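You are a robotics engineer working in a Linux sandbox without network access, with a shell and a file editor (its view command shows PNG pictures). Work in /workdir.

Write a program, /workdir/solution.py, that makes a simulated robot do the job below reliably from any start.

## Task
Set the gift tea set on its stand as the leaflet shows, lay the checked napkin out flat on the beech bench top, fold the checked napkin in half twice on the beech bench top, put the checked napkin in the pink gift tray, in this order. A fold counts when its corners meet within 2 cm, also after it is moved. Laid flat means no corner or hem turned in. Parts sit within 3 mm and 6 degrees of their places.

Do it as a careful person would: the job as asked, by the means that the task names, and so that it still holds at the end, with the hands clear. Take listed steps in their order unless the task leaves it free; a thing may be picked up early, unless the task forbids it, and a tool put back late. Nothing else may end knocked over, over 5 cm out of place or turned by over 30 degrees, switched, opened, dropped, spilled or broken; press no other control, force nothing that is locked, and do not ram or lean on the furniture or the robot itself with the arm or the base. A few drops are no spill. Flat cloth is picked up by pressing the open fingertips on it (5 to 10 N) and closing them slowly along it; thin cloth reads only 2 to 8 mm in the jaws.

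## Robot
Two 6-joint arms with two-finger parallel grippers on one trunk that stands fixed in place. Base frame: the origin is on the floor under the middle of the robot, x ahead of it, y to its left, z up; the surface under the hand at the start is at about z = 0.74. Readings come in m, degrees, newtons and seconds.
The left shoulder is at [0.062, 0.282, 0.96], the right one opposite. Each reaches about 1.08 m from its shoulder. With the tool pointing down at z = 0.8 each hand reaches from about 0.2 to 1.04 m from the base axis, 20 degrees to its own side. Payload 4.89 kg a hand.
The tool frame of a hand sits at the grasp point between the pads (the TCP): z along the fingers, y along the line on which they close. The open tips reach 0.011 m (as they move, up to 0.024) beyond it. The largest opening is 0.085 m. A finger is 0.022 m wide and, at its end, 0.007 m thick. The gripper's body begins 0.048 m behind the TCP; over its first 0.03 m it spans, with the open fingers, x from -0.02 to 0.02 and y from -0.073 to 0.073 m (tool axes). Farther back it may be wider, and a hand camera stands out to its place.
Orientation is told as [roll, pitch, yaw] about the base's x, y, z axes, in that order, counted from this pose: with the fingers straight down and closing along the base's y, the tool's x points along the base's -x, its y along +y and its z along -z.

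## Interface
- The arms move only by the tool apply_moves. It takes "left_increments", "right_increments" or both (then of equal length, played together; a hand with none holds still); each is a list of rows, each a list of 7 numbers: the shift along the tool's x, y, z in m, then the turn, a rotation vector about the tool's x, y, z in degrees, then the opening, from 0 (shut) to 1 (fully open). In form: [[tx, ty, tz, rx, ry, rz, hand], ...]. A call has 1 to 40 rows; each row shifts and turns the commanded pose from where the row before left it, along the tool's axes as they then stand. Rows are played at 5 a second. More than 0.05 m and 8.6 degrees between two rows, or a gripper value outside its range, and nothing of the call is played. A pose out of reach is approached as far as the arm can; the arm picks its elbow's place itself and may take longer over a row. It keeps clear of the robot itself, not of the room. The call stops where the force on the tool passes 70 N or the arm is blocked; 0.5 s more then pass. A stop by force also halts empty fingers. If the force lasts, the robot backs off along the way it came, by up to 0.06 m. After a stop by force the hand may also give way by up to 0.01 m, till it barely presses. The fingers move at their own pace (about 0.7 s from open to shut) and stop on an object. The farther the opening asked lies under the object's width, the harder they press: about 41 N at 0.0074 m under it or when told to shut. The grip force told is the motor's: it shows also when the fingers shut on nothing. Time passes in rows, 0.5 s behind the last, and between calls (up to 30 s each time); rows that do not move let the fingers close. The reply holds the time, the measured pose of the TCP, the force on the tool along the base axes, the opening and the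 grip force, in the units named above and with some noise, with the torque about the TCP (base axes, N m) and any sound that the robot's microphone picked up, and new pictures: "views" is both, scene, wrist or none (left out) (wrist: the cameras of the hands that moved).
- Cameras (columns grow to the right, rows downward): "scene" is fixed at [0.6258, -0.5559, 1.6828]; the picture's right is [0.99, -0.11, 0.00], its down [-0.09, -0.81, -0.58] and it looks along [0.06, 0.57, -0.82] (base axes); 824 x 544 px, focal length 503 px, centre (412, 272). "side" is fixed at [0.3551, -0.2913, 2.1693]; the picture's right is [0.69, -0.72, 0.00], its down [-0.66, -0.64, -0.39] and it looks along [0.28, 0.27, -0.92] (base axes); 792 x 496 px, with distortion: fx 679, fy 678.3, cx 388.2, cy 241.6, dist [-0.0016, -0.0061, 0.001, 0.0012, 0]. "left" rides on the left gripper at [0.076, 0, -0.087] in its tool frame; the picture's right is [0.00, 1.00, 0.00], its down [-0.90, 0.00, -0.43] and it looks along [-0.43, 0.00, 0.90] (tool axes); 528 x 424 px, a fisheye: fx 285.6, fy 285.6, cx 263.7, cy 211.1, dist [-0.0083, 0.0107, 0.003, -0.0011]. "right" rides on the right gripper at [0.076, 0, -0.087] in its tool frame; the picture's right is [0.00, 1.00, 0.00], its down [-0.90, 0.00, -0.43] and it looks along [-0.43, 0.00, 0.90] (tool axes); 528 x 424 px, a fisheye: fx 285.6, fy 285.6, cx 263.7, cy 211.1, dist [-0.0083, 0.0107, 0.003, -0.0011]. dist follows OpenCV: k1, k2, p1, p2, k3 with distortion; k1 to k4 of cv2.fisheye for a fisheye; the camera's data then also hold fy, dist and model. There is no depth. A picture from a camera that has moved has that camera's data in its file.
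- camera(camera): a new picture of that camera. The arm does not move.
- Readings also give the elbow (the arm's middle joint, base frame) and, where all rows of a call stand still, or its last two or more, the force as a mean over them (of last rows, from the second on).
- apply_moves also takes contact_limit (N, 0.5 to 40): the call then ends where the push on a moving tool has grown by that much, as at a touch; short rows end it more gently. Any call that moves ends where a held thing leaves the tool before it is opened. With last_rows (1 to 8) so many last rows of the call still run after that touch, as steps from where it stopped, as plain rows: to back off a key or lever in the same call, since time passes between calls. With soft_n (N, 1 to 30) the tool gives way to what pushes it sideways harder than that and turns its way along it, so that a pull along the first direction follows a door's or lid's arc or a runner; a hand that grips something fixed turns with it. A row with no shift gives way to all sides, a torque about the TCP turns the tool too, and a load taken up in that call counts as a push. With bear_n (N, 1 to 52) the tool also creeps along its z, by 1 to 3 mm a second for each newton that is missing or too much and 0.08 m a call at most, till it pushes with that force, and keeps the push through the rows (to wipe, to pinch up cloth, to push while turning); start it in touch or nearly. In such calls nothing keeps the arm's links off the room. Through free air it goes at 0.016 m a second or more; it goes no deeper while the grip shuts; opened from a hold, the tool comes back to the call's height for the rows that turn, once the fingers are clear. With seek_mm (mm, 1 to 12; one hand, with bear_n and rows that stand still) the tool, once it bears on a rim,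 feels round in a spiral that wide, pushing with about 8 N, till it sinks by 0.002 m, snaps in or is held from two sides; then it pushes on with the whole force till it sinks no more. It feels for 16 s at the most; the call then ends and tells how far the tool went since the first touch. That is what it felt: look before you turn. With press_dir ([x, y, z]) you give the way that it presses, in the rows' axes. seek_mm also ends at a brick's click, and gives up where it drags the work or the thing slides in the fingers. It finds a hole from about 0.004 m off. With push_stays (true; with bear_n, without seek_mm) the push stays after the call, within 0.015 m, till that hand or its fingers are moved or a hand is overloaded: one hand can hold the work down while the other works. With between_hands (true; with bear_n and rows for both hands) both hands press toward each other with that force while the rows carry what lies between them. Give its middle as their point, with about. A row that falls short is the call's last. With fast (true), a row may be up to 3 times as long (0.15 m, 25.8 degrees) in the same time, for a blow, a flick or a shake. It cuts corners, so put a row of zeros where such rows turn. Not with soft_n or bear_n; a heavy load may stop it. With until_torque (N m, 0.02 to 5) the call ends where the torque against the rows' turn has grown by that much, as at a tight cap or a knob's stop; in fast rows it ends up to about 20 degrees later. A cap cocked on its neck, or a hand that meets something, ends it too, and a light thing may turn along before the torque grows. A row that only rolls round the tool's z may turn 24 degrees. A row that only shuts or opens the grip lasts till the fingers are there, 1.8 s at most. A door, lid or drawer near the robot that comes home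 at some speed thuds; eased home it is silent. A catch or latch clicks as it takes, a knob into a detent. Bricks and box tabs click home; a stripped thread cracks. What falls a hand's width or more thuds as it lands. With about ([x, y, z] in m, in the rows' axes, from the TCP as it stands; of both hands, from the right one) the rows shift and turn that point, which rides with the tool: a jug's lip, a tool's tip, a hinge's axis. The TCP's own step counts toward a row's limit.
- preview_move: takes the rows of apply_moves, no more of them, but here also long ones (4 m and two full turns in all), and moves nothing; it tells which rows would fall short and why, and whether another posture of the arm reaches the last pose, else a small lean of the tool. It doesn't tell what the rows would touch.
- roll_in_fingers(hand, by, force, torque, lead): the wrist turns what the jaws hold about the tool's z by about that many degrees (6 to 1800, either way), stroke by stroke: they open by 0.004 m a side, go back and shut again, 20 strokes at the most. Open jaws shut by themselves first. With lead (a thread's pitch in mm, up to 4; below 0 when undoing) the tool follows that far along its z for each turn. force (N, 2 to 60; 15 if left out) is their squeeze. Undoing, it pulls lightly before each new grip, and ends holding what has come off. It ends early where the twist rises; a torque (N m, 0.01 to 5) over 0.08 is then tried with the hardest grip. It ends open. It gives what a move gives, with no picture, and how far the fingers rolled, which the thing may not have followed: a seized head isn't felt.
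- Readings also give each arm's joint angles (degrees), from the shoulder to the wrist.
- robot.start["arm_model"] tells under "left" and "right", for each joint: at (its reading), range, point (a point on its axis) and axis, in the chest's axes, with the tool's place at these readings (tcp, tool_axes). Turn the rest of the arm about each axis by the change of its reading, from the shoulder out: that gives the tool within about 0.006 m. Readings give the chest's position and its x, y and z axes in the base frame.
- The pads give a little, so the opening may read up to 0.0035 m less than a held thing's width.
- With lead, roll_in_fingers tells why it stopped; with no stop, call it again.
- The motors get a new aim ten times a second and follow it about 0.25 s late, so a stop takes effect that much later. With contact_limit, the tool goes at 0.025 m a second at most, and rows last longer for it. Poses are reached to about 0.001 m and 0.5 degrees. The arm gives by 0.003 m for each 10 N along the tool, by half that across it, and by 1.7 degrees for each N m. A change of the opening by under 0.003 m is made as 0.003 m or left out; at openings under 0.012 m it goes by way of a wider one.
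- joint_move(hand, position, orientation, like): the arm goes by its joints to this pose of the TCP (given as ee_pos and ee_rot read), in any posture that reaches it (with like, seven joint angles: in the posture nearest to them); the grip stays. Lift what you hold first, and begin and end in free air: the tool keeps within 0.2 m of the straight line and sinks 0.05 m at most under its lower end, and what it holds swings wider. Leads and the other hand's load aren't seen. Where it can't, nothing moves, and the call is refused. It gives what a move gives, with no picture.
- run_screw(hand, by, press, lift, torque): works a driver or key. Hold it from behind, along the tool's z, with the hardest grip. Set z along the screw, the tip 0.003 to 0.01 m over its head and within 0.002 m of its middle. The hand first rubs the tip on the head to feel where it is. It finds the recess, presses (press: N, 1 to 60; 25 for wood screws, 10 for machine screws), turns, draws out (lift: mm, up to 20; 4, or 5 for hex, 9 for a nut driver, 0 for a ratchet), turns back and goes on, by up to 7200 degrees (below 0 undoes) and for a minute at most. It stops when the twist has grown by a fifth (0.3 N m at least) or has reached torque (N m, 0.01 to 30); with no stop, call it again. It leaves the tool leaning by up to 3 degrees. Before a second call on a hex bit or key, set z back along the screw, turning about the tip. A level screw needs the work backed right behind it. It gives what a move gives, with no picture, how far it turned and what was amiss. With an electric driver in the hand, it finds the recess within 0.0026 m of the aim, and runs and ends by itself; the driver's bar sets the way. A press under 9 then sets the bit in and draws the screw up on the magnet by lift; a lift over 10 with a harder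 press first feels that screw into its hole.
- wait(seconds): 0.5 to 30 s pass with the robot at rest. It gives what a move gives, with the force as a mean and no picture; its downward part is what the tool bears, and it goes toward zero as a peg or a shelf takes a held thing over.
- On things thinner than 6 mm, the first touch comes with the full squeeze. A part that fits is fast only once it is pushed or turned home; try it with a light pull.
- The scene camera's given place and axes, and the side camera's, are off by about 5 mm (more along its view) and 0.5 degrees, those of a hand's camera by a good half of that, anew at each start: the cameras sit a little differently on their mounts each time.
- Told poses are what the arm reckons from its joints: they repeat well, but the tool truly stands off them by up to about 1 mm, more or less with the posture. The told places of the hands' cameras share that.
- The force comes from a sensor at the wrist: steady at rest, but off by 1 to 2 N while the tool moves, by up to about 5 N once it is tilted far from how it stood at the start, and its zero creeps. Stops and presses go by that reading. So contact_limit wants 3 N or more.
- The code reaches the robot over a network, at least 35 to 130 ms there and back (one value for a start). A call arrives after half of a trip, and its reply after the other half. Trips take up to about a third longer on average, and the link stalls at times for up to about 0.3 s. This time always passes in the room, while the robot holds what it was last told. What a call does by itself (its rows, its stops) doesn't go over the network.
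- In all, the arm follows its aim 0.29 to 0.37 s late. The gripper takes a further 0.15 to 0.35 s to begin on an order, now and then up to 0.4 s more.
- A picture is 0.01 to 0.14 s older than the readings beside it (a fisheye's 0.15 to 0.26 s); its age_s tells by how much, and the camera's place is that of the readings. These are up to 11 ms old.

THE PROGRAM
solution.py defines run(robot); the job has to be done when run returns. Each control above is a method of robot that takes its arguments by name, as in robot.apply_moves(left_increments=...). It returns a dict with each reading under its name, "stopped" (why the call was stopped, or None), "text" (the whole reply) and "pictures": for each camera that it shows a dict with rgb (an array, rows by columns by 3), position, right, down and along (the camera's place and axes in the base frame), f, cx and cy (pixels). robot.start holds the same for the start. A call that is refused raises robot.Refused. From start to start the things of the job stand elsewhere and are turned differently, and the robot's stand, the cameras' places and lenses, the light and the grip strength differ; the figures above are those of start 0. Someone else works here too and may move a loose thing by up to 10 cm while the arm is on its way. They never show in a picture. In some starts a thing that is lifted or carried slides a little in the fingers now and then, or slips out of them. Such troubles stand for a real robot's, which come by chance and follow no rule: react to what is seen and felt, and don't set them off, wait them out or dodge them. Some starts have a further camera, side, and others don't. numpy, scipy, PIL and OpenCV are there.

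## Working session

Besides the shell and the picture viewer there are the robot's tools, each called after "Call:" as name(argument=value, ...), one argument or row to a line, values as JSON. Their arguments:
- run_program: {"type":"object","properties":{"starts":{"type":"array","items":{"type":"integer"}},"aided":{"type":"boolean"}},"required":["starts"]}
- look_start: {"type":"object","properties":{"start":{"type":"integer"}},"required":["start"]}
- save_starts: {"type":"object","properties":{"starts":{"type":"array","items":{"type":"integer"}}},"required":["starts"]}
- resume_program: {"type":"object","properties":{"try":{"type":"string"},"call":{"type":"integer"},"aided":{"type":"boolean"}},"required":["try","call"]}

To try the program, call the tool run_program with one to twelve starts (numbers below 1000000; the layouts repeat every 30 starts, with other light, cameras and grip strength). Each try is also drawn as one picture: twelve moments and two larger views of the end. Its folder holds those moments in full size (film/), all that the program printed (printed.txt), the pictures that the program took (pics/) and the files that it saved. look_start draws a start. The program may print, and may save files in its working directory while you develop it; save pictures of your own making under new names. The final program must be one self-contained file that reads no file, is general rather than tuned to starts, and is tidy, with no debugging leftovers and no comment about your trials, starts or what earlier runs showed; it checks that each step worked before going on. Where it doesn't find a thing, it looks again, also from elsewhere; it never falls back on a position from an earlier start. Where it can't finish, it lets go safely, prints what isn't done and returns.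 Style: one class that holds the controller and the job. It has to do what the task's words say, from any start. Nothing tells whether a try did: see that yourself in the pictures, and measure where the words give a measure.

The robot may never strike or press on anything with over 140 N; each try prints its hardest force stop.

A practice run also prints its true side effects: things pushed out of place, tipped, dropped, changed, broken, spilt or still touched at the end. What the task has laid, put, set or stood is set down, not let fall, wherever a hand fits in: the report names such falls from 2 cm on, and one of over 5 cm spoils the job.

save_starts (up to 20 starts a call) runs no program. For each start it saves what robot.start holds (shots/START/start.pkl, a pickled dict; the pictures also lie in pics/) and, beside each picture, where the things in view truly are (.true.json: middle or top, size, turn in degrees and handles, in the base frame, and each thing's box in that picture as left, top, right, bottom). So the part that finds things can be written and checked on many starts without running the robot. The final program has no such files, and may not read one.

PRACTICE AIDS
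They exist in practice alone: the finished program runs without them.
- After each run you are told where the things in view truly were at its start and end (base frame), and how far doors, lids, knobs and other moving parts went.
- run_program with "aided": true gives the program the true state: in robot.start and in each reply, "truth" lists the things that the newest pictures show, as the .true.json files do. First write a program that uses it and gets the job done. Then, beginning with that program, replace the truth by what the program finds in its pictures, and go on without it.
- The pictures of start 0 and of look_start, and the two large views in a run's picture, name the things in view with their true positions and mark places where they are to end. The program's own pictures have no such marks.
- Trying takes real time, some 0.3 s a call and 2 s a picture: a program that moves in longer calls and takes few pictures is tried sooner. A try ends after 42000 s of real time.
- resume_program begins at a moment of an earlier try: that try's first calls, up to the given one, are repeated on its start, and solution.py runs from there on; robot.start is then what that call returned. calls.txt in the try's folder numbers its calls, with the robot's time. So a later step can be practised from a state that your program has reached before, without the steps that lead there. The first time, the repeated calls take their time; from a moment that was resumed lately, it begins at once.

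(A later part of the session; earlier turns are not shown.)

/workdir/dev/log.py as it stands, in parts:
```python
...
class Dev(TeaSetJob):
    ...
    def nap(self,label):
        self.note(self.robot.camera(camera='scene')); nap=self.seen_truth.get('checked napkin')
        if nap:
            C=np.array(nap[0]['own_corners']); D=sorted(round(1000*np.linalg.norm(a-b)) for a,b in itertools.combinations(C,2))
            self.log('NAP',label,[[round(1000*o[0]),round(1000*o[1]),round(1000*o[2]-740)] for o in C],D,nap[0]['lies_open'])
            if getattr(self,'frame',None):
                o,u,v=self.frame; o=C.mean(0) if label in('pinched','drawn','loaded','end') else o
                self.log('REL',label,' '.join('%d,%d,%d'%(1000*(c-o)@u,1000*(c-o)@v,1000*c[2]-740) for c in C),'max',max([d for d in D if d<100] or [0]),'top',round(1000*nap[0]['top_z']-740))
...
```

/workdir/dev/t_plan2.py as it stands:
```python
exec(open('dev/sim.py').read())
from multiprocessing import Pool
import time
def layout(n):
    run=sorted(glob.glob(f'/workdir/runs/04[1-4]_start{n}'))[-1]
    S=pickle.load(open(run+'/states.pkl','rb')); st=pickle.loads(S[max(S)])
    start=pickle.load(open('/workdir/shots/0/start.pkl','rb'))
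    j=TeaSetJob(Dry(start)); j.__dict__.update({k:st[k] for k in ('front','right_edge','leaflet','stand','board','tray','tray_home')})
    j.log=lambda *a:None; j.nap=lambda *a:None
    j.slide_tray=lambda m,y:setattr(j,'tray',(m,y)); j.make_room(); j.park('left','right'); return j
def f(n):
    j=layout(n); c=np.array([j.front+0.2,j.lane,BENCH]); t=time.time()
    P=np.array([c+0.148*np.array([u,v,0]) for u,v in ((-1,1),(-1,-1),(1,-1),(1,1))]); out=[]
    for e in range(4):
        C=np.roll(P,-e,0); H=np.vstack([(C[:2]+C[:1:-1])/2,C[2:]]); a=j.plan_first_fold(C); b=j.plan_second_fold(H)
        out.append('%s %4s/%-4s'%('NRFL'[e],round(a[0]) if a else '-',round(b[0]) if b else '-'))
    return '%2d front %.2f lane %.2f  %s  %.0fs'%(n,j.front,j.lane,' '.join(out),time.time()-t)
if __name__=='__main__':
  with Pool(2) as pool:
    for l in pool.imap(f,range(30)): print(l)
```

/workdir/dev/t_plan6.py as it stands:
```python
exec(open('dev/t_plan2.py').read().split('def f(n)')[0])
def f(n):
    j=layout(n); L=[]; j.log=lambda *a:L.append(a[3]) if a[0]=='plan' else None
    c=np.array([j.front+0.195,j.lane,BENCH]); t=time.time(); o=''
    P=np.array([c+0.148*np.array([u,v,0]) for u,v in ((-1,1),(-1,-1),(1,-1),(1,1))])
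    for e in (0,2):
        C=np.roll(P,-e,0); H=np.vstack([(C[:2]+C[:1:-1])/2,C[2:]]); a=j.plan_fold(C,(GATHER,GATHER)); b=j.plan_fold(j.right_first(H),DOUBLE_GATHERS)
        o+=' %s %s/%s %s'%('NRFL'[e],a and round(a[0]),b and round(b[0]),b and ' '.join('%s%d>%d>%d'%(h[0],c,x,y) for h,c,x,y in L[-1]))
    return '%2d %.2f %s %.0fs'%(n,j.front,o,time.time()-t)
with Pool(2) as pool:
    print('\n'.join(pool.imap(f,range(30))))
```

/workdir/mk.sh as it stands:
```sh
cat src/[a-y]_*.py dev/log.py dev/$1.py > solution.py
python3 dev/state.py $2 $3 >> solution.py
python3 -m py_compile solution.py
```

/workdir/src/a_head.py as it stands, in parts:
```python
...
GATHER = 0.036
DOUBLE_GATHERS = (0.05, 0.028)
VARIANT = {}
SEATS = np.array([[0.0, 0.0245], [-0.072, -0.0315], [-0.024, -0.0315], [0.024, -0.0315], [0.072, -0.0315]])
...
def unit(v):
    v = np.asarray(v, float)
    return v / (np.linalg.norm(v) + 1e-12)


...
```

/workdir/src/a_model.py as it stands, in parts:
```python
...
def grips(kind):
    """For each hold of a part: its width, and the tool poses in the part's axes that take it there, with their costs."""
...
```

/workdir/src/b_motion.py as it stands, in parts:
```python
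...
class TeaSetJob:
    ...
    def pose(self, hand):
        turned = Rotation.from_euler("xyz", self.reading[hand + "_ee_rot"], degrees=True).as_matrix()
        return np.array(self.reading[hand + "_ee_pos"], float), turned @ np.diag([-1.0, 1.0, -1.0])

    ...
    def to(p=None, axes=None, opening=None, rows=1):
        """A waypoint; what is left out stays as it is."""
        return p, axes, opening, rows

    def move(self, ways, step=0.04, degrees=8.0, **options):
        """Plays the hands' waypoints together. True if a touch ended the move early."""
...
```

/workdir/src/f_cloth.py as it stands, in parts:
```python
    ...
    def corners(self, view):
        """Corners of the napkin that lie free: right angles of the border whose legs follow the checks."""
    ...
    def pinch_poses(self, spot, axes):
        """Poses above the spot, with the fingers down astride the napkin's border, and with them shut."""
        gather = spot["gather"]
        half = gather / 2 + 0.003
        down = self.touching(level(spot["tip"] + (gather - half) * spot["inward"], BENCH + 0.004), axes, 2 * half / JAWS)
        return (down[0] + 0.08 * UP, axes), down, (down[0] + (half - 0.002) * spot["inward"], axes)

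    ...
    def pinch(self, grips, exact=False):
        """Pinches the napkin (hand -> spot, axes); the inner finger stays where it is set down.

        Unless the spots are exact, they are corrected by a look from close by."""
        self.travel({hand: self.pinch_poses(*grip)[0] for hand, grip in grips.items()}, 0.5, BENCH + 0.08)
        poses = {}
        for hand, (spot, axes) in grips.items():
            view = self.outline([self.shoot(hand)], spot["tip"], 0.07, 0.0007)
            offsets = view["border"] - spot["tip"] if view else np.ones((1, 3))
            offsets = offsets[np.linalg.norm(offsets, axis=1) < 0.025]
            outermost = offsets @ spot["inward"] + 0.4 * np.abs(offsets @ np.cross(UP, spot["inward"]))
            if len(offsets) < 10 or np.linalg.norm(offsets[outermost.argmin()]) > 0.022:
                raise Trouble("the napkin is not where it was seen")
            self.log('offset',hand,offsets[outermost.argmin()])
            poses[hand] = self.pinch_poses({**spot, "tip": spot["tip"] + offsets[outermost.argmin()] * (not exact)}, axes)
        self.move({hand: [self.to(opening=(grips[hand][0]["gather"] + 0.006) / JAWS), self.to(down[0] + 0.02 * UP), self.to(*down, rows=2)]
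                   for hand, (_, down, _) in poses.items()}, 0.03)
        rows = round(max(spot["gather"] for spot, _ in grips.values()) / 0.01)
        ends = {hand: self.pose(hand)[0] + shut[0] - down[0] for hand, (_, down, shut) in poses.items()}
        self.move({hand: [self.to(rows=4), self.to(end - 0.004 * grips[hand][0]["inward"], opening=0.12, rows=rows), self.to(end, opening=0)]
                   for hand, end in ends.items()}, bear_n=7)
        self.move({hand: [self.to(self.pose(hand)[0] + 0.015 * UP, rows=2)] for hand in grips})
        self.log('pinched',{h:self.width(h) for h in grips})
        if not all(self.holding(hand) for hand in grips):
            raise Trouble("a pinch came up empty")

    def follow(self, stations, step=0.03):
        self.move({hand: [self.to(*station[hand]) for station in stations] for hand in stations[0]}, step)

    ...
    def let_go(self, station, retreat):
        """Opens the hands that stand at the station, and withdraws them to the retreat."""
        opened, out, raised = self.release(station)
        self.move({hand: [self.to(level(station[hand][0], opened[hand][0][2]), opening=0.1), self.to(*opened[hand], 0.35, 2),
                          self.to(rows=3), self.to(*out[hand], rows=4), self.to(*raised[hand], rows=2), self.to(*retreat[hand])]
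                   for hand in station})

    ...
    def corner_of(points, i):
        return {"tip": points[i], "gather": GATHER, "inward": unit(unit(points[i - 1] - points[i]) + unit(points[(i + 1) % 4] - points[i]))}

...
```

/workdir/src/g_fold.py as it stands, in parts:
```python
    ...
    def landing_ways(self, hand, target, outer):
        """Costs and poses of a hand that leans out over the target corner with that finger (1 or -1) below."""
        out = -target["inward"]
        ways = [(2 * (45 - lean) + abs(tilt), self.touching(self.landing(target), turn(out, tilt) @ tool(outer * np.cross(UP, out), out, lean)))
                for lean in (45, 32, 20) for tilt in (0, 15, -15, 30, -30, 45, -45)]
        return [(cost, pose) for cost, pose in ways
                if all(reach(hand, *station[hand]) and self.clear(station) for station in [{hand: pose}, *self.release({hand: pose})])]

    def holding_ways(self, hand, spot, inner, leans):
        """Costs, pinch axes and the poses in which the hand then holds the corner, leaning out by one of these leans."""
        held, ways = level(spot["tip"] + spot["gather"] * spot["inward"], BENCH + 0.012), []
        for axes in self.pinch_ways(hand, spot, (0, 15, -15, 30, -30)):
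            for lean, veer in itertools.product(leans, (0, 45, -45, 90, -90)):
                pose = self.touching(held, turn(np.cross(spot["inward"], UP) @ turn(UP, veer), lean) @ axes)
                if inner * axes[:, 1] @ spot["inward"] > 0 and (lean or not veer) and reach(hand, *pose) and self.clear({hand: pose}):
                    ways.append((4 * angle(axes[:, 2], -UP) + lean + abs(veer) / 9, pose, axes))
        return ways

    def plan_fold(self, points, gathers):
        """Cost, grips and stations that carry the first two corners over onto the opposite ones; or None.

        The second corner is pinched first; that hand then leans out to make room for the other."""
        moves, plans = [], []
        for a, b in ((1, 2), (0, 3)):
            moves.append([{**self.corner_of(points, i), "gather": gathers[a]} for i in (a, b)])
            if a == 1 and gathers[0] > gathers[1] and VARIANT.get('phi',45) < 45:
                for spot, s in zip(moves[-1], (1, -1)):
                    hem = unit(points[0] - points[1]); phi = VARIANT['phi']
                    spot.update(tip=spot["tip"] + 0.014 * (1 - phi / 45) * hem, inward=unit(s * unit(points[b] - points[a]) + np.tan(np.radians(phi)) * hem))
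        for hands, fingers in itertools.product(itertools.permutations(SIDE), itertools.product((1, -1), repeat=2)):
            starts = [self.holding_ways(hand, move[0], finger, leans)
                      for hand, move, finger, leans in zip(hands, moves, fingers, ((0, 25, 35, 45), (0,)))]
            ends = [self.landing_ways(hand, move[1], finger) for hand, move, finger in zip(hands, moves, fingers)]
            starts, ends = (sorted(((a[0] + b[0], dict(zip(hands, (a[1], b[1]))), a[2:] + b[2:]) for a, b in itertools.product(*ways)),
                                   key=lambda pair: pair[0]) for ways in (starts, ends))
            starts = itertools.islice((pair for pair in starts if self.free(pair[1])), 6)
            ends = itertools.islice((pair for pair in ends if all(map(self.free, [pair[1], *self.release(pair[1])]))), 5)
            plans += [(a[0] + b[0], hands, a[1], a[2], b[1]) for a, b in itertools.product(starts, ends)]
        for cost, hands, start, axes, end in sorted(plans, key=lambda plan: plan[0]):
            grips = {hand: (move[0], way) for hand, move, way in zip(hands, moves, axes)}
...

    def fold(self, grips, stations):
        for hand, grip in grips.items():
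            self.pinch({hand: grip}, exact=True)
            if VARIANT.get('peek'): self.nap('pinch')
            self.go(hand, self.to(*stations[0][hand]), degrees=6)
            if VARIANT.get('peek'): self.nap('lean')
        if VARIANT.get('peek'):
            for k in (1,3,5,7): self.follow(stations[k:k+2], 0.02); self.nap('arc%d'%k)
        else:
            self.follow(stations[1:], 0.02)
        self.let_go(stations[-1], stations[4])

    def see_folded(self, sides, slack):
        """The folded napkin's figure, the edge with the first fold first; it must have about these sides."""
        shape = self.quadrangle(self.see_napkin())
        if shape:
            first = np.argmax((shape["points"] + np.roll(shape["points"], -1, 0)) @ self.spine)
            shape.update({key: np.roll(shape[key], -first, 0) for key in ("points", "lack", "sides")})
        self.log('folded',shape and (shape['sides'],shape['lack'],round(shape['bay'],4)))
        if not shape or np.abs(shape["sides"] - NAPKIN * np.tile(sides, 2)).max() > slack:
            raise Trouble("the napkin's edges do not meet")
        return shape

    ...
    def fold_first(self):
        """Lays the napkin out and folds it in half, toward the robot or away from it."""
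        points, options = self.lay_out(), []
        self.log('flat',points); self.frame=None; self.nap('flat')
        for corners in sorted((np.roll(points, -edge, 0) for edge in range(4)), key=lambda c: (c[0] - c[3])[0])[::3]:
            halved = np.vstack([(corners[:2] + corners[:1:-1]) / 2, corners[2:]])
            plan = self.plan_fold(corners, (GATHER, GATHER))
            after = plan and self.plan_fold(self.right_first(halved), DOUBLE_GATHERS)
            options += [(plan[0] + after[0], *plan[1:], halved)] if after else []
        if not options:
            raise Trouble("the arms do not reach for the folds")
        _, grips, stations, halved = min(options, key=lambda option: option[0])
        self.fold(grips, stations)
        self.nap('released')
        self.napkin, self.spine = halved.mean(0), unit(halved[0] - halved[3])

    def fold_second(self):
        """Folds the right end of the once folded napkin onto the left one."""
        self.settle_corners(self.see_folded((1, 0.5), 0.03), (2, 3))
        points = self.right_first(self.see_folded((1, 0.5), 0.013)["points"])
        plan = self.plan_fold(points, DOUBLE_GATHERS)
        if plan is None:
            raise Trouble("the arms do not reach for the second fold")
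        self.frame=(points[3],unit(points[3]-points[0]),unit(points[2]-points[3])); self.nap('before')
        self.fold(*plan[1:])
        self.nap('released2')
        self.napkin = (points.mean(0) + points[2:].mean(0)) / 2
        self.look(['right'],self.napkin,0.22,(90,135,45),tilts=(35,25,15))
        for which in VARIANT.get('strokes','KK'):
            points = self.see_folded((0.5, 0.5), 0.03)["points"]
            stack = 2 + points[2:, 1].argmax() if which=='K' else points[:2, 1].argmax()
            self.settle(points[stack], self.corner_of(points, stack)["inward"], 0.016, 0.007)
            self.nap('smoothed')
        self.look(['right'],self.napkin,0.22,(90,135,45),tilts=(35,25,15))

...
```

View /workdir/v/sc.png

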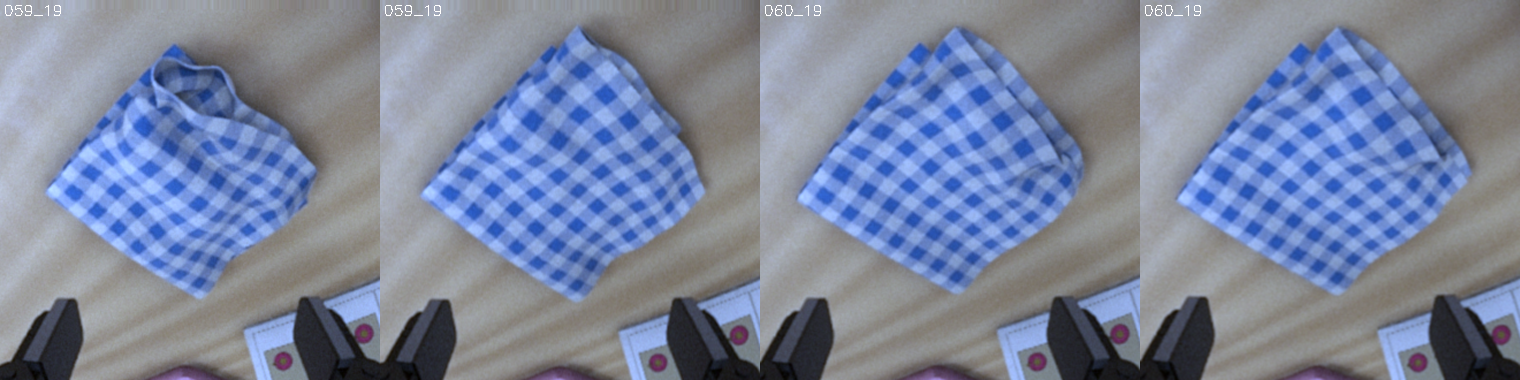

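```bash
cd /workdir && python3 - <<'E'
def sub(f,a,b):
    s=open(f).read(); assert s.count(a)==1,(f,a,s.count(a)); open(f,'w').write(s.replace(a,b))
f='src/f_cloth.py'
sub(f,'(down[0] + (half - 0.002) * spot["inward"], axes)','(down[0] + (half - 0.006) * spot["inward"], axes)')
sub(f,'''        ends = {hand: self.pose(hand)[0] + shut[0] - down[0] for hand, (_, down, shut) in poses.items()}
        self.move({hand: [self.to(rows=4), self.to(end - 0.004 * grips[hand][0]["inward"], opening=0.12, rows=rows), self.to(end, opening=0)]
                   for hand, end in ends.items()}, bear_n=7)
''','''        self.move({hand: [self.to(rows=4), self.to(self.pose(hand)[0] + shut[0] - down[0], opening=0.12, rows=rows), self.to(opening=0)]
                   for hand, (_, down, shut) in poses.items()}, bear_n=7)
''')
f='src/g_fold.py'; s=open(f).read()
a=s.index('    def plan_fold'); b=s.index('        for hands, fingers in')
s=s[:a]+'''    def plan_fold(self, points, doubled):
        """Cost, grips and stations that carry the first two corners over onto the opposite ones; or None.

        On the doubled napkin the first hand takes the fold's end and leans out to make room for the second, whose
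        wide pinch catches both loose corners. Each pinch draws the napkin a little toward itself."""
        gathers, drags = ((0.03, 0.05), (0.008, 0.013, 0.013, 0)) if doubled else ((GATHER, GATHER), (0, 0.005, 0.005, 0))
        drawn = points + np.outer(np.array(drags)[[0, 3, 1, 2]], unit(points[0] - points[3]))
        moves = [[{**self.corner_of(points, i), "tip": drawn[i], "gather": gather} for i in ends] for ends, gather in zip(((1, 2), (0, 3)), gathers)]
        plans = []
'''+s[b:]
s=s.replace('(0.008, 0.013, 0.013, 0)','(0.008, 0, 0.013, 0.013)').replace('(0, 0.005, 0.005, 0)','(0, 0, 0.005, 0.005)').replace('np.array(drags)[[0, 3, 1, 2]]','drags')
s=s.replace('((0, 25, 35, 45), (0,)))]','((25, 35, 45) if doubled else (0,), (0,)))]').replace('(0, 15, -15, 30, -30, 45, -45)]','(0, 15, -15, 30, -30)]').replace('(0, 45, -45, 90, -90)','(0, 45, -45)')
a=s.index('    def fold(self'); b=s.index('    def see_folded')
s=s[:a]+'''    def fold(self, grips, stations, doubled):
        for hands in [[hand] for hand in grips] if doubled else [grips]:
            self.pinch({hand: grips[hand] for hand in hands}, exact=True)
            self.move({hand: [self.to(*stations[0][hand])] for hand in hands}, degrees=6)
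            self.nap('pinch')
        self.follow(stations[1:], 0.02)
        self.let_go(stations[-1], stations[4])

'''+s[b:]
s=s.replace('self.plan_fold(corners, (GATHER, GATHER))','self.plan_fold(corners, False)').replace('DOUBLE_GATHERS)','True)').replace('self.fold(grips, stations)','self.fold(grips, stations, False)').replace('self.fold(*plan[1:])','self.fold(*plan[1:], True)')
s=s.replace("VARIANT.get('strokes','KK')","VARIANT.get('strokes','K')")
open(f,'w').write(s)
sub('src/a_head.py','DOUBLE_GATHERS = (0.05, 0.028)\n','')
f='dev/t_plan6.py'; s=open(f).read(); s=s.replace('(GATHER,GATHER)','False').replace('DOUBLE_GATHERS','True'); open(f,'w').write(s)
E
OMP_NUM_THREADS=1 python3 dev/t_plan6.py | awk '{printf "%s %s %s|", $1,$4,$(NF-3)} END {print ""}'; sh mk.sh m7
```

```text
0 0/None 0/110|1 0/None 15/71|2 0/50 95/45|3 0/80 76/50|4 0/130 30/71|5 0/65 45/86|6 0/80 56/60|7 0/50 0/85|8 0/80 30/86|9 0/95 30/60|10 0/65 56/45|11 0/80 0/100|12 15/180 15/45|13 0/None 0/105|14 0/65 100/65|15 0/80 56/60|16 0/80 121/86|17 0/50 0/85|18 0/115 30/71|19 60/80 95/45|20 0/50 56/45|21 0/None 0/90|22 0/50 80/45|23 0/115 30/45|24 0/None 0/90|25 0/76 41/65|26 0/130 30/71|27 0/80 80/75|28 0/106 56/45|29 0/80 71/45|
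```

Call:
run_program(
  starts=[0,2,5,7,12,13,21,22,24,28,8,15],
  aided=true,
)

```text
start 0: the program ran to its end; ended at 2112 s after 916 calls; force stops 0; side effects: none; picture: runs/061_start0/film.png
truly, at the start (base frame, m): tea set stand middle [0.565, 0.295, 0.747], turned -86.0 degrees; gift teapot middle [0.808, 0.175, 0.757], turned 9.0 degrees; coiled teapot lid middle [0.752, 0.293, 0.759], turned -90.0 degrees; gift teacup middle [0.757, 0.474, 0.756], turned 49.0 degrees; gift teacup middle [0.673, 0.411, 0.764], turned -32.0 degrees; gift teacup middle [0.68, 0.241, 0.764], turned -102.0 degrees; gift teacup middle [0.789, 0.416, 0.764], turned 83.0 degrees; checked napkin middle [0.654, 0.094, 0.761], its own corners [[0.59, 0.073, 0.74], [0.684, 0.013, 0.745], [0.765, 0.105, 0.741], [0.559, 0.181, 0.741]], 34% lying open; beech bench top top [0.83, 0.245, 0.74], turned -90.0 degrees; tray top [0.625, -0.258, 0.744], turned -87.0 degrees; pink gift tray middle [0.625, -0.258, 0.751], turned -87.0 degrees; board of tea things middle [0.72, 0.345, 0.746], turned -90.0 degrees
truly, at the end (base frame, m): tea set stand middle [0.565, 0.295, 0.747], turned -86.0 degrees; gift teapot middle [0.59, 0.291, 0.774], turned -87.0 degrees; coiled teapot lid middle [0.59, 0.296, 0.8], turned -166.0 degrees; gift teacup middle [0.537, 0.221, 0.761], turned -85.0 degrees; gift teacup middle [0.529, 0.364, 0.761], turned -85.0 degrees; gift teacup middle [0.531, 0.316, 0.761], turned -86.0 degrees; gift teacup middle [0.534, 0.268, 0.761], turned -84.0 degrees; checked napkin middle [0.613, -0.255, 0.748], its own corners [[0.547, -0.214, 0.761], [0.538, -0.193, 0.747], [0.537, -0.192, 0.747], [0.554, -0.194, 0.753]], 26% lying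 open; beech bench top top [0.83, 0.245, 0.74], turned -90.0 degrees; tray top [0.625, -0.257, 0.744], turned -87.0 degrees; pink gift tray middle [0.625, -0.257, 0.751], turned -87.0 degrees; board of tea things middle [0.72, 0.345, 0.746], turned -90.0 degrees

start 2: the program ran to its end; ended at 1614 s after 893 calls; force stops 0; side effects: ts tray was pushed out of place; picture: runs/061_start2/film.png
truly, at the start (base frame, m): tea set stand middle [0.374, 0.34, 0.747], turned 99.0 degrees; gift teapot middle [0.643, 0.269, 0.777], turned -91.0 degrees; coiled teapot lid middle [0.614, 0.198, 0.759], turned -86.0 degrees; gift teacup middle [0.528, 0.294, 0.764], turned 89.0 degrees; gift teacup middle [0.592, 0.355, 0.764], turned -99.0 degrees; gift teacup middle [0.544, 0.217, 0.764], turned -86.0 degrees; gift teacup middle [0.569, 0.121, 0.758], turned 29.0 degrees; checked napkin middle [0.611, -0.058, 0.757], its own corners [[0.561, -0.061, 0.741], [0.651, -0.089, 0.741], [0.717, -0.043, 0.741], [0.518, 0.034, 0.741]], 31% lying open; beech bench top top [0.68, 0.145, 0.74], turned -90.0 degrees; tray top [0.445, -0.334, 0.744], turned -85.0 degrees; board of tea things middle [0.578, 0.248, 0.746], turned -86.0 degrees; pink gift tray middle [0.445, -0.334, 0.751], turned -85.0 degrees; tea set leaflet middle [0.867, 0.093, 0.873], turned -80.0 degrees
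truly, at the end (base frame, m): tea set stand middle [0.374, 0.34, 0.747], turned 99.0 degrees; gift teapot middle [0.35, 0.342, 0.774], turned 99.0 degrees; coiled teapot lid middle [0.351, 0.338, 0.8], turned 15.0 degrees; gift teacup middle [0.417, 0.276, 0.761], turned 98.0 degrees; gift teacup middle [0.402, 0.371, 0.761], turned 97.0 degrees; gift teacup middle [0.41, 0.323, 0.761], turned 97.0 degrees; gift teacup middle [0.395, 0.418, 0.761], turned 97.0 degrees; checked napkin middle [0.872, -0.363, 0.748], its own corners [[0.957, -0.328, 0.754], [0.944, -0.31, 0.757], [0.947, -0.325, 0.755], [0.957, -0.323, 0.745]], 26% lying open; beech bench top top [0.68, 0.145, 0.74], turned -90.0 degrees; tray top [0.854, -0.341, 0.744], turned -90.0 degrees; pink gift tray middle [0.854, -0.341, 0.751], turned -90.0 degrees; board of tea things middle [0.578, 0.248, 0.746], turned -86.0 degrees
Trouble('the napkin could not be laid flat')

start 5: the program ran to its end; ended at 928 s after 416 calls; force stops 0; side effects: none; picture: runs/061_start5/film.png
truly, at the start (base frame, m): tea set stand middle [0.555, 0.318, 0.747], turned 87.0 degrees; gift teapot middle [0.745, 0.33, 0.777], turned -89.0 degrees; coiled teapot lid middle [0.747, 0.245, 0.759], turned -89.0 degrees; gift teacup middle [0.758, 0.402, 0.764], turned 76.0 degrees; gift teacup middle [0.674, 0.195, 0.764], turned 164.0 degrees; gift teacup middle [0.82, 0.197, 0.753], turned -83.0 degrees; gift teacup middle [0.657, 0.271, 0.764], turned 132.0 degrees; checked napkin middle [0.707, 0.057, 0.757], its own corners [[0.641, 0.071, 0.741], [0.734, 0.02, 0.746], [0.813, 0.009, 0.741], [0.649, 0.175, 0.741]], 32% lying open; beech bench top top [0.83, 0.195, 0.74], turned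 -90.0 degrees; tray top [0.643, -0.186, 0.744], turned -101.0 degrees; board of tea things middle [0.714, 0.296, 0.746], turned -89.0 degrees; pink gift tray middle [0.643, -0.186, 0.751], turned -101.0 degrees
truly, at the end (base frame, m): tea set stand middle [0.555, 0.318, 0.747], turned 87.0 degrees; gift teapot middle [0.53, 0.324, 0.774], turned 87.0 degrees; coiled teapot lid middle [0.529, 0.319, 0.8], turned -2.0 degrees; gift teacup middle [0.588, 0.341, 0.761], turned 88.0 degrees; gift teacup middle [0.586, 0.293, 0.761], turned 87.0 degrees; gift teacup middle [0.591, 0.39, 0.761], turned 88.0 degrees; gift teacup middle [0.582, 0.246, 0.761], turned 87.0 degrees; checked napkin middle [0.62, -0.203, 0.747], its own corners [[0.554, -0.145, 0.749], [0.567, -0.151, 0.747], [0.55, -0.149, 0.754], [0.549, -0.151, 0.749]], 26% lying open; beech bench top top [0.83, 0.195, 0.74], turned -90.0 degrees; tray top [0.644, -0.186, 0.744], turned -101.0 degrees; board of tea things middle [0.714, 0.296, 0.746], turned -89.0 degrees; pink gift tray middle [0.644, -0.186, 0.751], turned -101.0 degrees

start 7: the program ran to its end; ended at 2557 s after 1103 calls; force stops 0; side effects: none; picture: runs/061_start7/film.png
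truly, at the start (base frame, m): tea set stand middle [0.527, 0.438, 0.747], turned -99.0 degrees; gift teapot middle [0.864, 0.465, 0.761], turned -101.0 degrees; coiled teapot lid middle [0.826, 0.341, 0.748], turned -32.0 degrees; gift teacup middle [0.637, 0.512, 0.757], turned 57.0 degrees; gift teacup middle [0.789, 0.286, 0.764], turned 132.0 degrees; gift teacup middle [0.669, 0.371, 0.764], turned -177.0 degrees; gift teacup middle [0.745, 0.34, 0.764], turned -179.0 degrees; checked napkin middle [0.661, 0.104, 0.758], its own corners [[0.612, 0.091, 0.743], [0.716, 0.054, 0.741], [0.759, 0.141, 0.741], [0.572, 0.182, 0.741]], 27% lying open; beech bench top top [0.83, 0.295, 0.74], turned -90.0 degrees; tray top [0.655, -0.167, 0.744], turned -84.0 degrees; pink gift tray middle [0.655, -0.167, 0.751], turned -84.0 degrees; board of tea things middle [0.72, 0.395, 0.746], turned -90.0 degrees
truly, at the end (base frame, m): tea set stand middle [0.527, 0.438, 0.747], turned -99.0 degrees; gift teapot middle [0.55, 0.43, 0.774], turned -98.0 degrees; coiled teapot lid middle [0.55, 0.435, 0.8], turned 69.0 degrees; gift teacup middle [0.507, 0.512, 0.761], turned -103.0 degrees; gift teacup middle [0.484, 0.37, 0.761], turned -99.0 degrees; gift teacup middle [0.5, 0.466, 0.761], turned -99.0 degrees; gift teacup middle [0.492, 0.418, 0.761], turned -99.0 degrees; checked napkin middle [0.666, -0.162, 0.748], its own corners [[0.711, -0.105, 0.755], [0.731, -0.095, 0.756], [0.73, -0.095, 0.757], [0.707, -0.084, 0.752]], 26% lying open; beech bench top top [0.83, 0.295, 0.74], turned -90.0 degrees; tray top [0.656, -0.166, 0.744], turned -84.0 degrees; board of tea things middle [0.72, 0.395, 0.746], turned -90.0 degrees; pink gift tray middle [0.656, -0.166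, 0.751], turned -84.0 degrees

start 12: the program ran to its end; ended at 860 s after 390 calls; force stops 0; side effects: none; picture: runs/061_start12/film.png
truly, at the start (base frame, m): tea set stand middle [0.547, 0.147, 0.747], turned -104.0 degrees; gift teapot middle [0.753, 0.351, 0.777], turned 124.0 degrees; coiled teapot lid middle [0.752, 0.193, 0.759], turned -90.0 degrees; gift teacup middle [0.803, 0.241, 0.757], turned -79.0 degrees; gift teacup middle [0.758, 0.135, 0.764], turned 138.0 degrees; gift teacup middle [0.728, 0.274, 0.764], turned -120.0 degrees; gift teacup middle [0.692, 0.166, 0.764], turned 8.0 degrees; checked napkin middle [0.677, -0.032, 0.755], its own corners [[0.608, -0.026, 0.741], [0.711, -0.066, 0.745], [0.758, -0.066, 0.741], [0.616, 0.077, 0.741]], 30% lying open; beech bench top top [0.83, 0.145, 0.74], turned -90.0 degrees; tray top [0.601, -0.352, 0.744], turned -88.0 degrees; pink gift tray middle [0.601, -0.352, 0.751], turned -88.0 degrees
truly, at the end (base frame, m): tea set stand middle [0.547, 0.147, 0.747], turned -104.0 degrees; gift teapot middle [0.568, 0.137, 0.774], turned -104.0 degrees; coiled teapot lid middle [0.569, 0.141, 0.8], turned 119.0 degrees; gift teacup middle [0.497, 0.085, 0.761], turned -105.0 degrees; gift teacup middle [0.509, 0.13, 0.761], turned -106.0 degrees; gift teacup middle [0.522, 0.177, 0.761], turned -104.0 degrees; gift teacup middle [0.533, 0.224, 0.761], turned -104.0 degrees; checked napkin middle [0.591, -0.36, 0.747], its own corners [[0.519, -0.316, 0.746], [0.516, -0.296, 0.748], [0.515, -0.302, 0.747], [0.515, -0.314, 0.745]], 26% lying open; beech bench top top [0.83, 0.145, 0.74], turned -90.0 degrees; tray top [0.602, -0.351, 0.744], turned -88.0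 degrees; pink gift tray middle [0.602, -0.351, 0.751], turned -88.0 degrees; board of tea things middle [0.72, 0.245, 0.746], turned -90.0 degrees

start 13: the program ran to its end; ended at 956 s after 423 calls; force stops 0; side effects: none; picture: runs/061_start13/film.png
truly, at the start (base frame, m): tea set stand middle [0.565, 0.292, 0.747], turned -94.0 degrees; gift teapot middle [0.672, 0.179, 0.777], turned 79.0 degrees; coiled teapot lid middle [0.754, 0.228, 0.759], turned -94.0 degrees; gift teacup middle [0.738, 0.177, 0.764], turned 163.0 degrees; gift teacup middle [0.725, 0.318, 0.764], turned 24.0 degrees; gift teacup middle [0.648, 0.375, 0.758], turned -58.0 degrees; gift teacup middle [0.721, 0.396, 0.764], turned 40.0 degrees; checked napkin middle [0.717, -0.012, 0.759], its own corners [[0.619, -0.032, 0.741], [0.752, -0.046, 0.742], [0.805, -0.031, 0.741], [0.642, 0.077, 0.741]], 30% lying open; beech bench top top [0.83, 0.195, 0.74], turned -90.0 degrees; tray top [0.587, -0.202, 0.744], turned -95.0 degrees; pink gift tray middle [0.587, -0.202, 0.751], turned -95.0 degrees; board of tea things middle [0.725, 0.282, 0.746], turned -94.0 degrees
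truly, at the end (base frame, m): tea set stand middle [0.565, 0.292, 0.747], turned -94.0 degrees; gift teapot middle [0.589, 0.286, 0.774], turned -94.0 degrees; coiled teapot lid middle [0.589, 0.291, 0.8], turned 158.0 degrees; gift teacup middle [0.532, 0.269, 0.761], turned -94.0 degrees; gift teacup middle [0.535, 0.317, 0.761], turned -92.0 degrees; gift teacup middle [0.538, 0.365, 0.761], turned -95.0 degrees; gift teacup middle [0.529, 0.22, 0.761], turned -93.0 degrees; checked napkin middle [0.564, -0.218, 0.747], its own corners [[0.483, -0.18, 0.75], [0.483, -0.168, 0.745], [0.491, -0.169, 0.76], [0.482, -0.179, 0.75]], 26% lying open; beech bench top top [0.83, 0.195, 0.74], turned -90.0 degrees; tray top [0.586, -0.201, 0.744], turned -95.0 degrees; pink gift tray middle [0.586, -0.201, 0.751], turned -95.0 degrees; board of tea things middle [0.725, 0.282, 0.746], turned -94.0 degrees

start 21: the program ran to its end; ended at 1090 s after 485 calls; force stops 0; side effects: none; picture: runs/061_start21/film.png
truly, at the start (base frame, m): tea set stand middle [0.573, 0.371, 0.747], turned -89.0 degrees; gift teapot middle [0.785, 0.311, 0.777], turned 174.0 degrees; coiled teapot lid middle [0.752, 0.243, 0.759], turned -90.0 degrees; gift teacup middle [0.783, 0.404, 0.764], turned -130.0 degrees; gift teacup middle [0.688, 0.182, 0.764], turned -102.0 degrees; gift teacup middle [0.668, 0.274, 0.764], turned -180.0 degrees; gift teacup middle [0.758, 0.167, 0.756], turned -106.0 degrees; checked napkin middle [0.628, -0.045, 0.756], its own corners [[0.578, -0.055, 0.741], [0.675, -0.065, 0.741], [0.724, -0.022, 0.741], [0.519, 0.03, 0.741]], 30% lying open; beech bench top top [0.83, 0.195, 0.74], turned -90.0 degrees; tray top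 [0.613, -0.266, 0.744], turned -109.0 degrees; board of tea things middle [0.72, 0.295, 0.746], turned -90.0 degrees; pink gift tray middle [0.613, -0.266, 0.751], turned -109.0 degrees; tea set leaflet middle [1.002, 0.153, 0.873], turned -108.0 degrees
truly, at the end (base frame, m): tea set stand middle [0.573, 0.371, 0.747], turned -89.0 degrees; gift teapot middle [0.597, 0.367, 0.774], turned -89.0 degrees; coiled teapot lid middle [0.597, 0.372, 0.8], turned -180.0 degrees; gift teacup middle [0.541, 0.393, 0.761], turned -89.0 degrees; gift teacup middle [0.541, 0.345, 0.761], turned -88.0 degrees; gift teacup middle [0.539, 0.441, 0.761], turned -89.0 degrees; gift teacup middle [0.543, 0.296, 0.761], turned -89.0 degrees; checked napkin middle [0.615, -0.27, 0.747], its own corners [[0.571, -0.183, 0.745], [0.574, -0.186, 0.757], [0.593, -0.198, 0.77], [0.579, -0.256, 0.748]], 26% lying open; beech bench top top [0.83, 0.195, 0.74], turned -90.0 degrees; tray top [0.615, -0.265, 0.744], turned -109.0 degrees; pink gift tray middle [0.615, -0.265, 0.751], turned -109.0 degrees; board of tea things middle [0.72, 0.295, 0.746], turned -90.0 degrees

start 22: the program ran to its end; ended at 811 s after 363 calls; force stops 0; side effects: none; picture: runs/061_start22/film.png
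truly, at the start (base frame, m): tea set stand middle [0.372, 0.241, 0.747], turned -76.0 degrees; gift teapot middle [0.591, 0.231, 0.777], turned -86.0 degrees; coiled teapot lid middle [0.597, 0.146, 0.759], turned -86.0 degrees; gift teacup middle [0.496, 0.302, 0.764], turned -134.0 degrees; gift teacup middle [0.597, 0.085, 0.764], turned 23.0 degrees; gift teacup middle [0.6, 0.3, 0.764], turned -75.0 degrees; gift teacup middle [0.467, 0.138, 0.752], turned -78.0 degrees; checked napkin middle [0.54, -0.134, 0.76], its own corners [[0.451, -0.153, 0.746], [0.564, -0.163, 0.748], [0.617, -0.162, 0.741], [0.476, -0.044, 0.741]], 26% lying open; beech bench top top [0.68, 0.095, 0.74], turned -90.0 degrees; tray top [0.445, -0.364, 0.744], turned -109.0 degrees; board of tea things middle [0.561, 0.196, 0.746], turned -86.0 degrees; pink gift tray middle [0.445, -0.364, 0.751], turned -109.0 degrees; tea set leaflet middle [0.874, 0.099, 0.873], turned -89.0 degrees
truly, at the end (base frame, m): tea set stand middle [0.372, 0.241, 0.747], turned -76.0 degrees; gift teapot middle [0.397, 0.242, 0.774], turned -76.0 degrees; coiled teapot lid middle [0.396, 0.246, 0.8], turned 115.0 degrees; gift teacup middle [0.324, 0.302, 0.761], turned -78.0 degrees; gift teacup middle [0.359, 0.162, 0.761], turned -77.0 degrees; gift teacup middle [0.348, 0.209, 0.761], turned -75.0 degrees; gift teacup middle [0.335, 0.255, 0.761], turned -76.0 degrees; checked napkin middle [0.444, -0.36, 0.747], its own corners [[0.528, -0.317, 0.748], [0.516, -0.31, 0.752], [0.516, -0.328, 0.761], [0.531, -0.316, 0.745]], 26% lying open; beech bench top top [0.68, 0.095, 0.74], turned -90.0 degrees; tray top [0.447, -0.363, 0.744], turned -109.0 degrees; pink gift tray middle [0.447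, -0.363, 0.751], turned -109.0 degrees; board of tea things middle [0.561, 0.196, 0.746], turned -86.0 degrees

start 24: the program ran to its end; ended at 868 s after 393 calls; force stops 0; side effects: none; picture: runs/061_start24/film.png
truly, at the start (base frame, m): tea set stand middle [0.536, 0.322, 0.747], turned 58.0 degrees; gift teapot middle [0.759, 0.503, 0.758], turned 4.0 degrees; coiled teapot lid middle [0.752, 0.293, 0.759], turned -90.0 degrees; gift teacup middle [0.639, 0.463, 0.758], turned 51.0 degrees; gift teacup middle [0.743, 0.349, 0.764], turned 95.0 degrees; gift teacup middle [0.684, 0.41, 0.764], turned 173.0 degrees; gift teacup middle [0.739, 0.237, 0.764], turned -19.0 degrees; checked napkin middle [0.656, 0.107, 0.758], its own corners [[0.598, 0.101, 0.741], [0.677, 0.03, 0.743], [0.755, 0.092, 0.741], [0.591, 0.214, 0.741]], 29% lying open; beech bench top top [0.83, 0.245, 0.74], turned -90.0 degrees; tray top [0.621, -0.122, 0.744], turned -100.0 degrees; pink gift tray middle [0.621, -0.122, 0.751], turned -100.0 degrees; board of tea things middle [0.72, 0.345, 0.746], turned -90.0 degrees
truly, at the end (base frame, m): tea set stand middle [0.536, 0.322, 0.747], turned 58.0 degrees; gift teapot middle [0.519, 0.339, 0.774], turned 57.0 degrees; coiled teapot lid middle [0.517, 0.335, 0.8], turned -82.0 degrees; gift teacup middle [0.576, 0.326, 0.761], turned 58.0 degrees; gift teacup middle [0.602, 0.367, 0.761], turned 58.0 degrees; gift teacup middle [0.551, 0.286, 0.761], turned 59.0 degrees; gift teacup middle [0.526, 0.244, 0.761], turned 59.0 degrees; checked napkin middle [0.61, -0.124, 0.747], its own corners [[0.55, -0.048, 0.753], [0.556, -0.051, 0.754], [0.553, -0.062, 0.752], [0.543, -0.052, 0.745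]], 27% lying open; beech bench top top [0.83, 0.245, 0.74], turned -90.0 degrees; tray top [0.622, -0.121, 0.744], turned -100.0 degrees; board of tea things middle [0.72, 0.345, 0.746], turned -90.0 degrees

start 28: the program ran to its end; ended at 1272 s after 546 calls; force stops 0; side effects: none; picture: runs/061_start28/film.png
truly, at the start (base frame, m): tea set stand middle [0.428, 0.209, 0.747], turned 63.0 degrees; gift teapot middle [0.673, 0.247, 0.777], turned 81.0 degrees; coiled teapot lid middle [0.652, 0.143, 0.759], turned -90.0 degrees; gift teacup middle [0.607, 0.299, 0.764], turned -57.0 degrees; gift teacup middle [0.565, 0.219, 0.764], turned 109.0 degrees; gift teacup middle [0.559, 0.102, 0.764], turned -131.0 degrees; gift teacup middle [0.68, 0.067, 0.757], turned -21.0 degrees; checked napkin middle [0.522, -0.105, 0.757], its own corners [[0.467, -0.111, 0.742], [0.541, -0.181, 0.742], [0.617, -0.102, 0.741], [0.444, -0.004, 0.741]], 28% lying open; beech bench top top [0.73, 0.095, 0.74], turned -90.0 degrees; tray top [0.522, -0.372, 0.744], turned -102.0 degrees; board of tea things middle [0.62, 0.195, 0.746], turned -90.0 degrees; pink gift tray middle [0.522, -0.372, 0.751], turned -102.0 degrees; tea set leaflet middle [0.928, -0.029, 0.873], turned -83.0 degrees
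truly, at the end (base frame, m): tea set stand middle [0.428, 0.209, 0.747], turned 63.0 degrees; gift teapot middle [0.409, 0.225, 0.774], turned 64.0 degrees; coiled teapot lid middle [0.408, 0.221, 0.8], turned -16.0 degrees; gift teacup middle [0.468, 0.218, 0.761], turned 63.0 degrees; gift teacup middle [0.446, 0.174, 0.761], turned 64.0 degrees; gift teacup middle [0.425, 0.132, 0.761], turned 64.0 degrees; gift teacup middle [0.489, 0.26, 0.761], turned 65.0 degrees; checked napkin middle [0.538, -0.392, 0.748], its own corners [[0.615, -0.372, 0.759], [0.624, -0.366, 0.749], [0.624, -0.369, 0.749], [0.616, -0.356, 0.764]], 26% lying open; beech bench top top [0.73, 0.095, 0.74], turned -90.0 degrees; tray top [0.522, -0.371, 0.744], turned -102.0 degrees; pink gift tray middle [0.522, -0.371, 0.751], turned -102.0 degrees; board of tea things middle [0.62, 0.195, 0.746], turned -90.0 degrees

start 8: the program ran to its end; ended at 1809 s after 768 calls; force stops 0; side effects: none; picture: runs/061_start8/film.png
truly, at the start (base frame, m): tea set stand middle [0.513, 0.282, 0.747], turned -96.0 degrees; gift teapot middle [0.724, 0.485, 0.757], turned -6.0 degrees; coiled teapot lid middle [0.702, 0.293, 0.759], turned -90.0 degrees; gift teacup middle [0.716, 0.381, 0.764], turned 172.0 degrees; gift teacup middle [0.733, 0.2, 0.752], turned 6.0 degrees; gift teacup middle [0.634, 0.317, 0.764], turned -90.0 degrees; gift teacup middle [0.606, 0.456, 0.764], turned -9.0 degrees; checked napkin middle [0.615, 0.037, 0.76], its own corners [[0.546, 0.025, 0.741], [0.652, -0.023, 0.763], [0.72, 0.058, 0.741], [0.566, 0.134, 0.741]], 24% lying open; beech bench top top [0.78, 0.245, 0.74], turned -90.0 degrees; tray top [0.541, -0.208,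 0.744], turned -109.0 degrees; pink gift tray middle [0.541, -0.208, 0.751], turned -109.0 degrees; board of tea things middle [0.67, 0.345, 0.746], turned -90.0 degrees
truly, at the end (base frame, m): tea set stand middle [0.513, 0.282, 0.747], turned -96.0 degrees; gift teapot middle [0.536, 0.274, 0.774], turned -96.0 degrees; coiled teapot lid middle [0.536, 0.279, 0.8], turned 159.0 degrees; gift teacup middle [0.474, 0.213, 0.761], turned -95.0 degrees; gift teacup middle [0.479, 0.26, 0.761], turned -96.0 degrees; gift teacup middle [0.489, 0.356, 0.761], turned -96.0 degrees; gift teacup middle [0.484, 0.308, 0.761], turned -96.0 degrees; checked napkin middle [0.538, -0.191, 0.748], its own corners [[0.614, -0.14, 0.748], [0.605, -0.134, 0.745], [0.602, -0.128, 0.745], [0.623, -0.143, 0.745]], 26% lying open; beech bench top top [0.78, 0.245, 0.74], turned -90.0 degrees; tray top [0.541, -0.207, 0.744], turned -108.0 degrees; board of tea things middle [0.67, 0.345, 0.746], turned -90.0 degrees; pink gift tray middle [0.541, -0.207, 0.751], turned -108.0 degrees

start 15: the program ran to its end; ended at 1105 s after 479 calls; force stops 0; side effects: none; picture: runs/061_start15/film.png
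truly, at the start (base frame, m): tea set stand middle [0.453, 0.248, 0.747], turned -90.0 degrees; gift teapot middle [0.652, 0.278, 0.777], turned -90.0 degrees; coiled teapot lid middle [0.708, 0.208, 0.752], turned 120.0 degrees; gift teacup middle [0.701, 0.357, 0.758], turned 135.0 degrees; gift teacup middle [0.555, 0.332, 0.764], turned -33.0 degrees; gift teacup middle [0.631, 0.145, 0.764], turned 82.0 degrees; gift teacup middle [0.59, 0.231, 0.764], turned -27.0 degrees; checked napkin middle [0.625, -0.093, 0.755], its own corners [[0.579, -0.101, 0.742], [0.667, -0.13, 0.741], [0.736, -0.09, 0.741], [0.54, 0.019, 0.741]], 35% lying open; beech bench top top [0.73, 0.145, 0.74], turned -90.0 degrees; tray top [0.552, -0.304, 0.744], turned -98.0 degrees; pink gift tray middle [0.552, -0.304, 0.751], turned -98.0 degrees; board of tea things middle [0.62, 0.245, 0.746], turned -90.0 degrees; tea set leaflet middle [0.905, 0.17, 0.873], turned -69.0 degrees
truly, at the end (base frame, m): tea set stand middle [0.453, 0.248, 0.747], turned -90.0 degrees; gift teapot middle [0.477, 0.243, 0.774], turned -89.0 degrees; coiled teapot lid middle [0.476, 0.248, 0.8], turned 73.0 degrees; gift teacup middle [0.421, 0.175, 0.761], turned -90.0 degrees; gift teacup middle [0.42, 0.319, 0.761], turned -89.0 degrees; gift teacup middle [0.421, 0.222, 0.761], turned -90.0 degrees; gift teacup middle [0.42, 0.271, 0.761], turned -90.0 degrees; checked napkin middle [0.549, -0.295, 0.748], its own corners [[0.612, -0.231, 0.745], [0.632, -0.232, 0.745], [0.623, -0.235, 0.753], [0.599, -0.235, 0.749]], 28% lying open; beech bench top top [0.73, 0.145, 0.74], turned -90.0 degrees; tray top [0.553, -0.304, 0.744], turned -98.0 degrees; pink gift tray middle [0.553, -0.304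, 0.751], turned -98.0 degrees; board of tea things middle [0.62, 0.245, 0.746], turned -90.0 degrees
```

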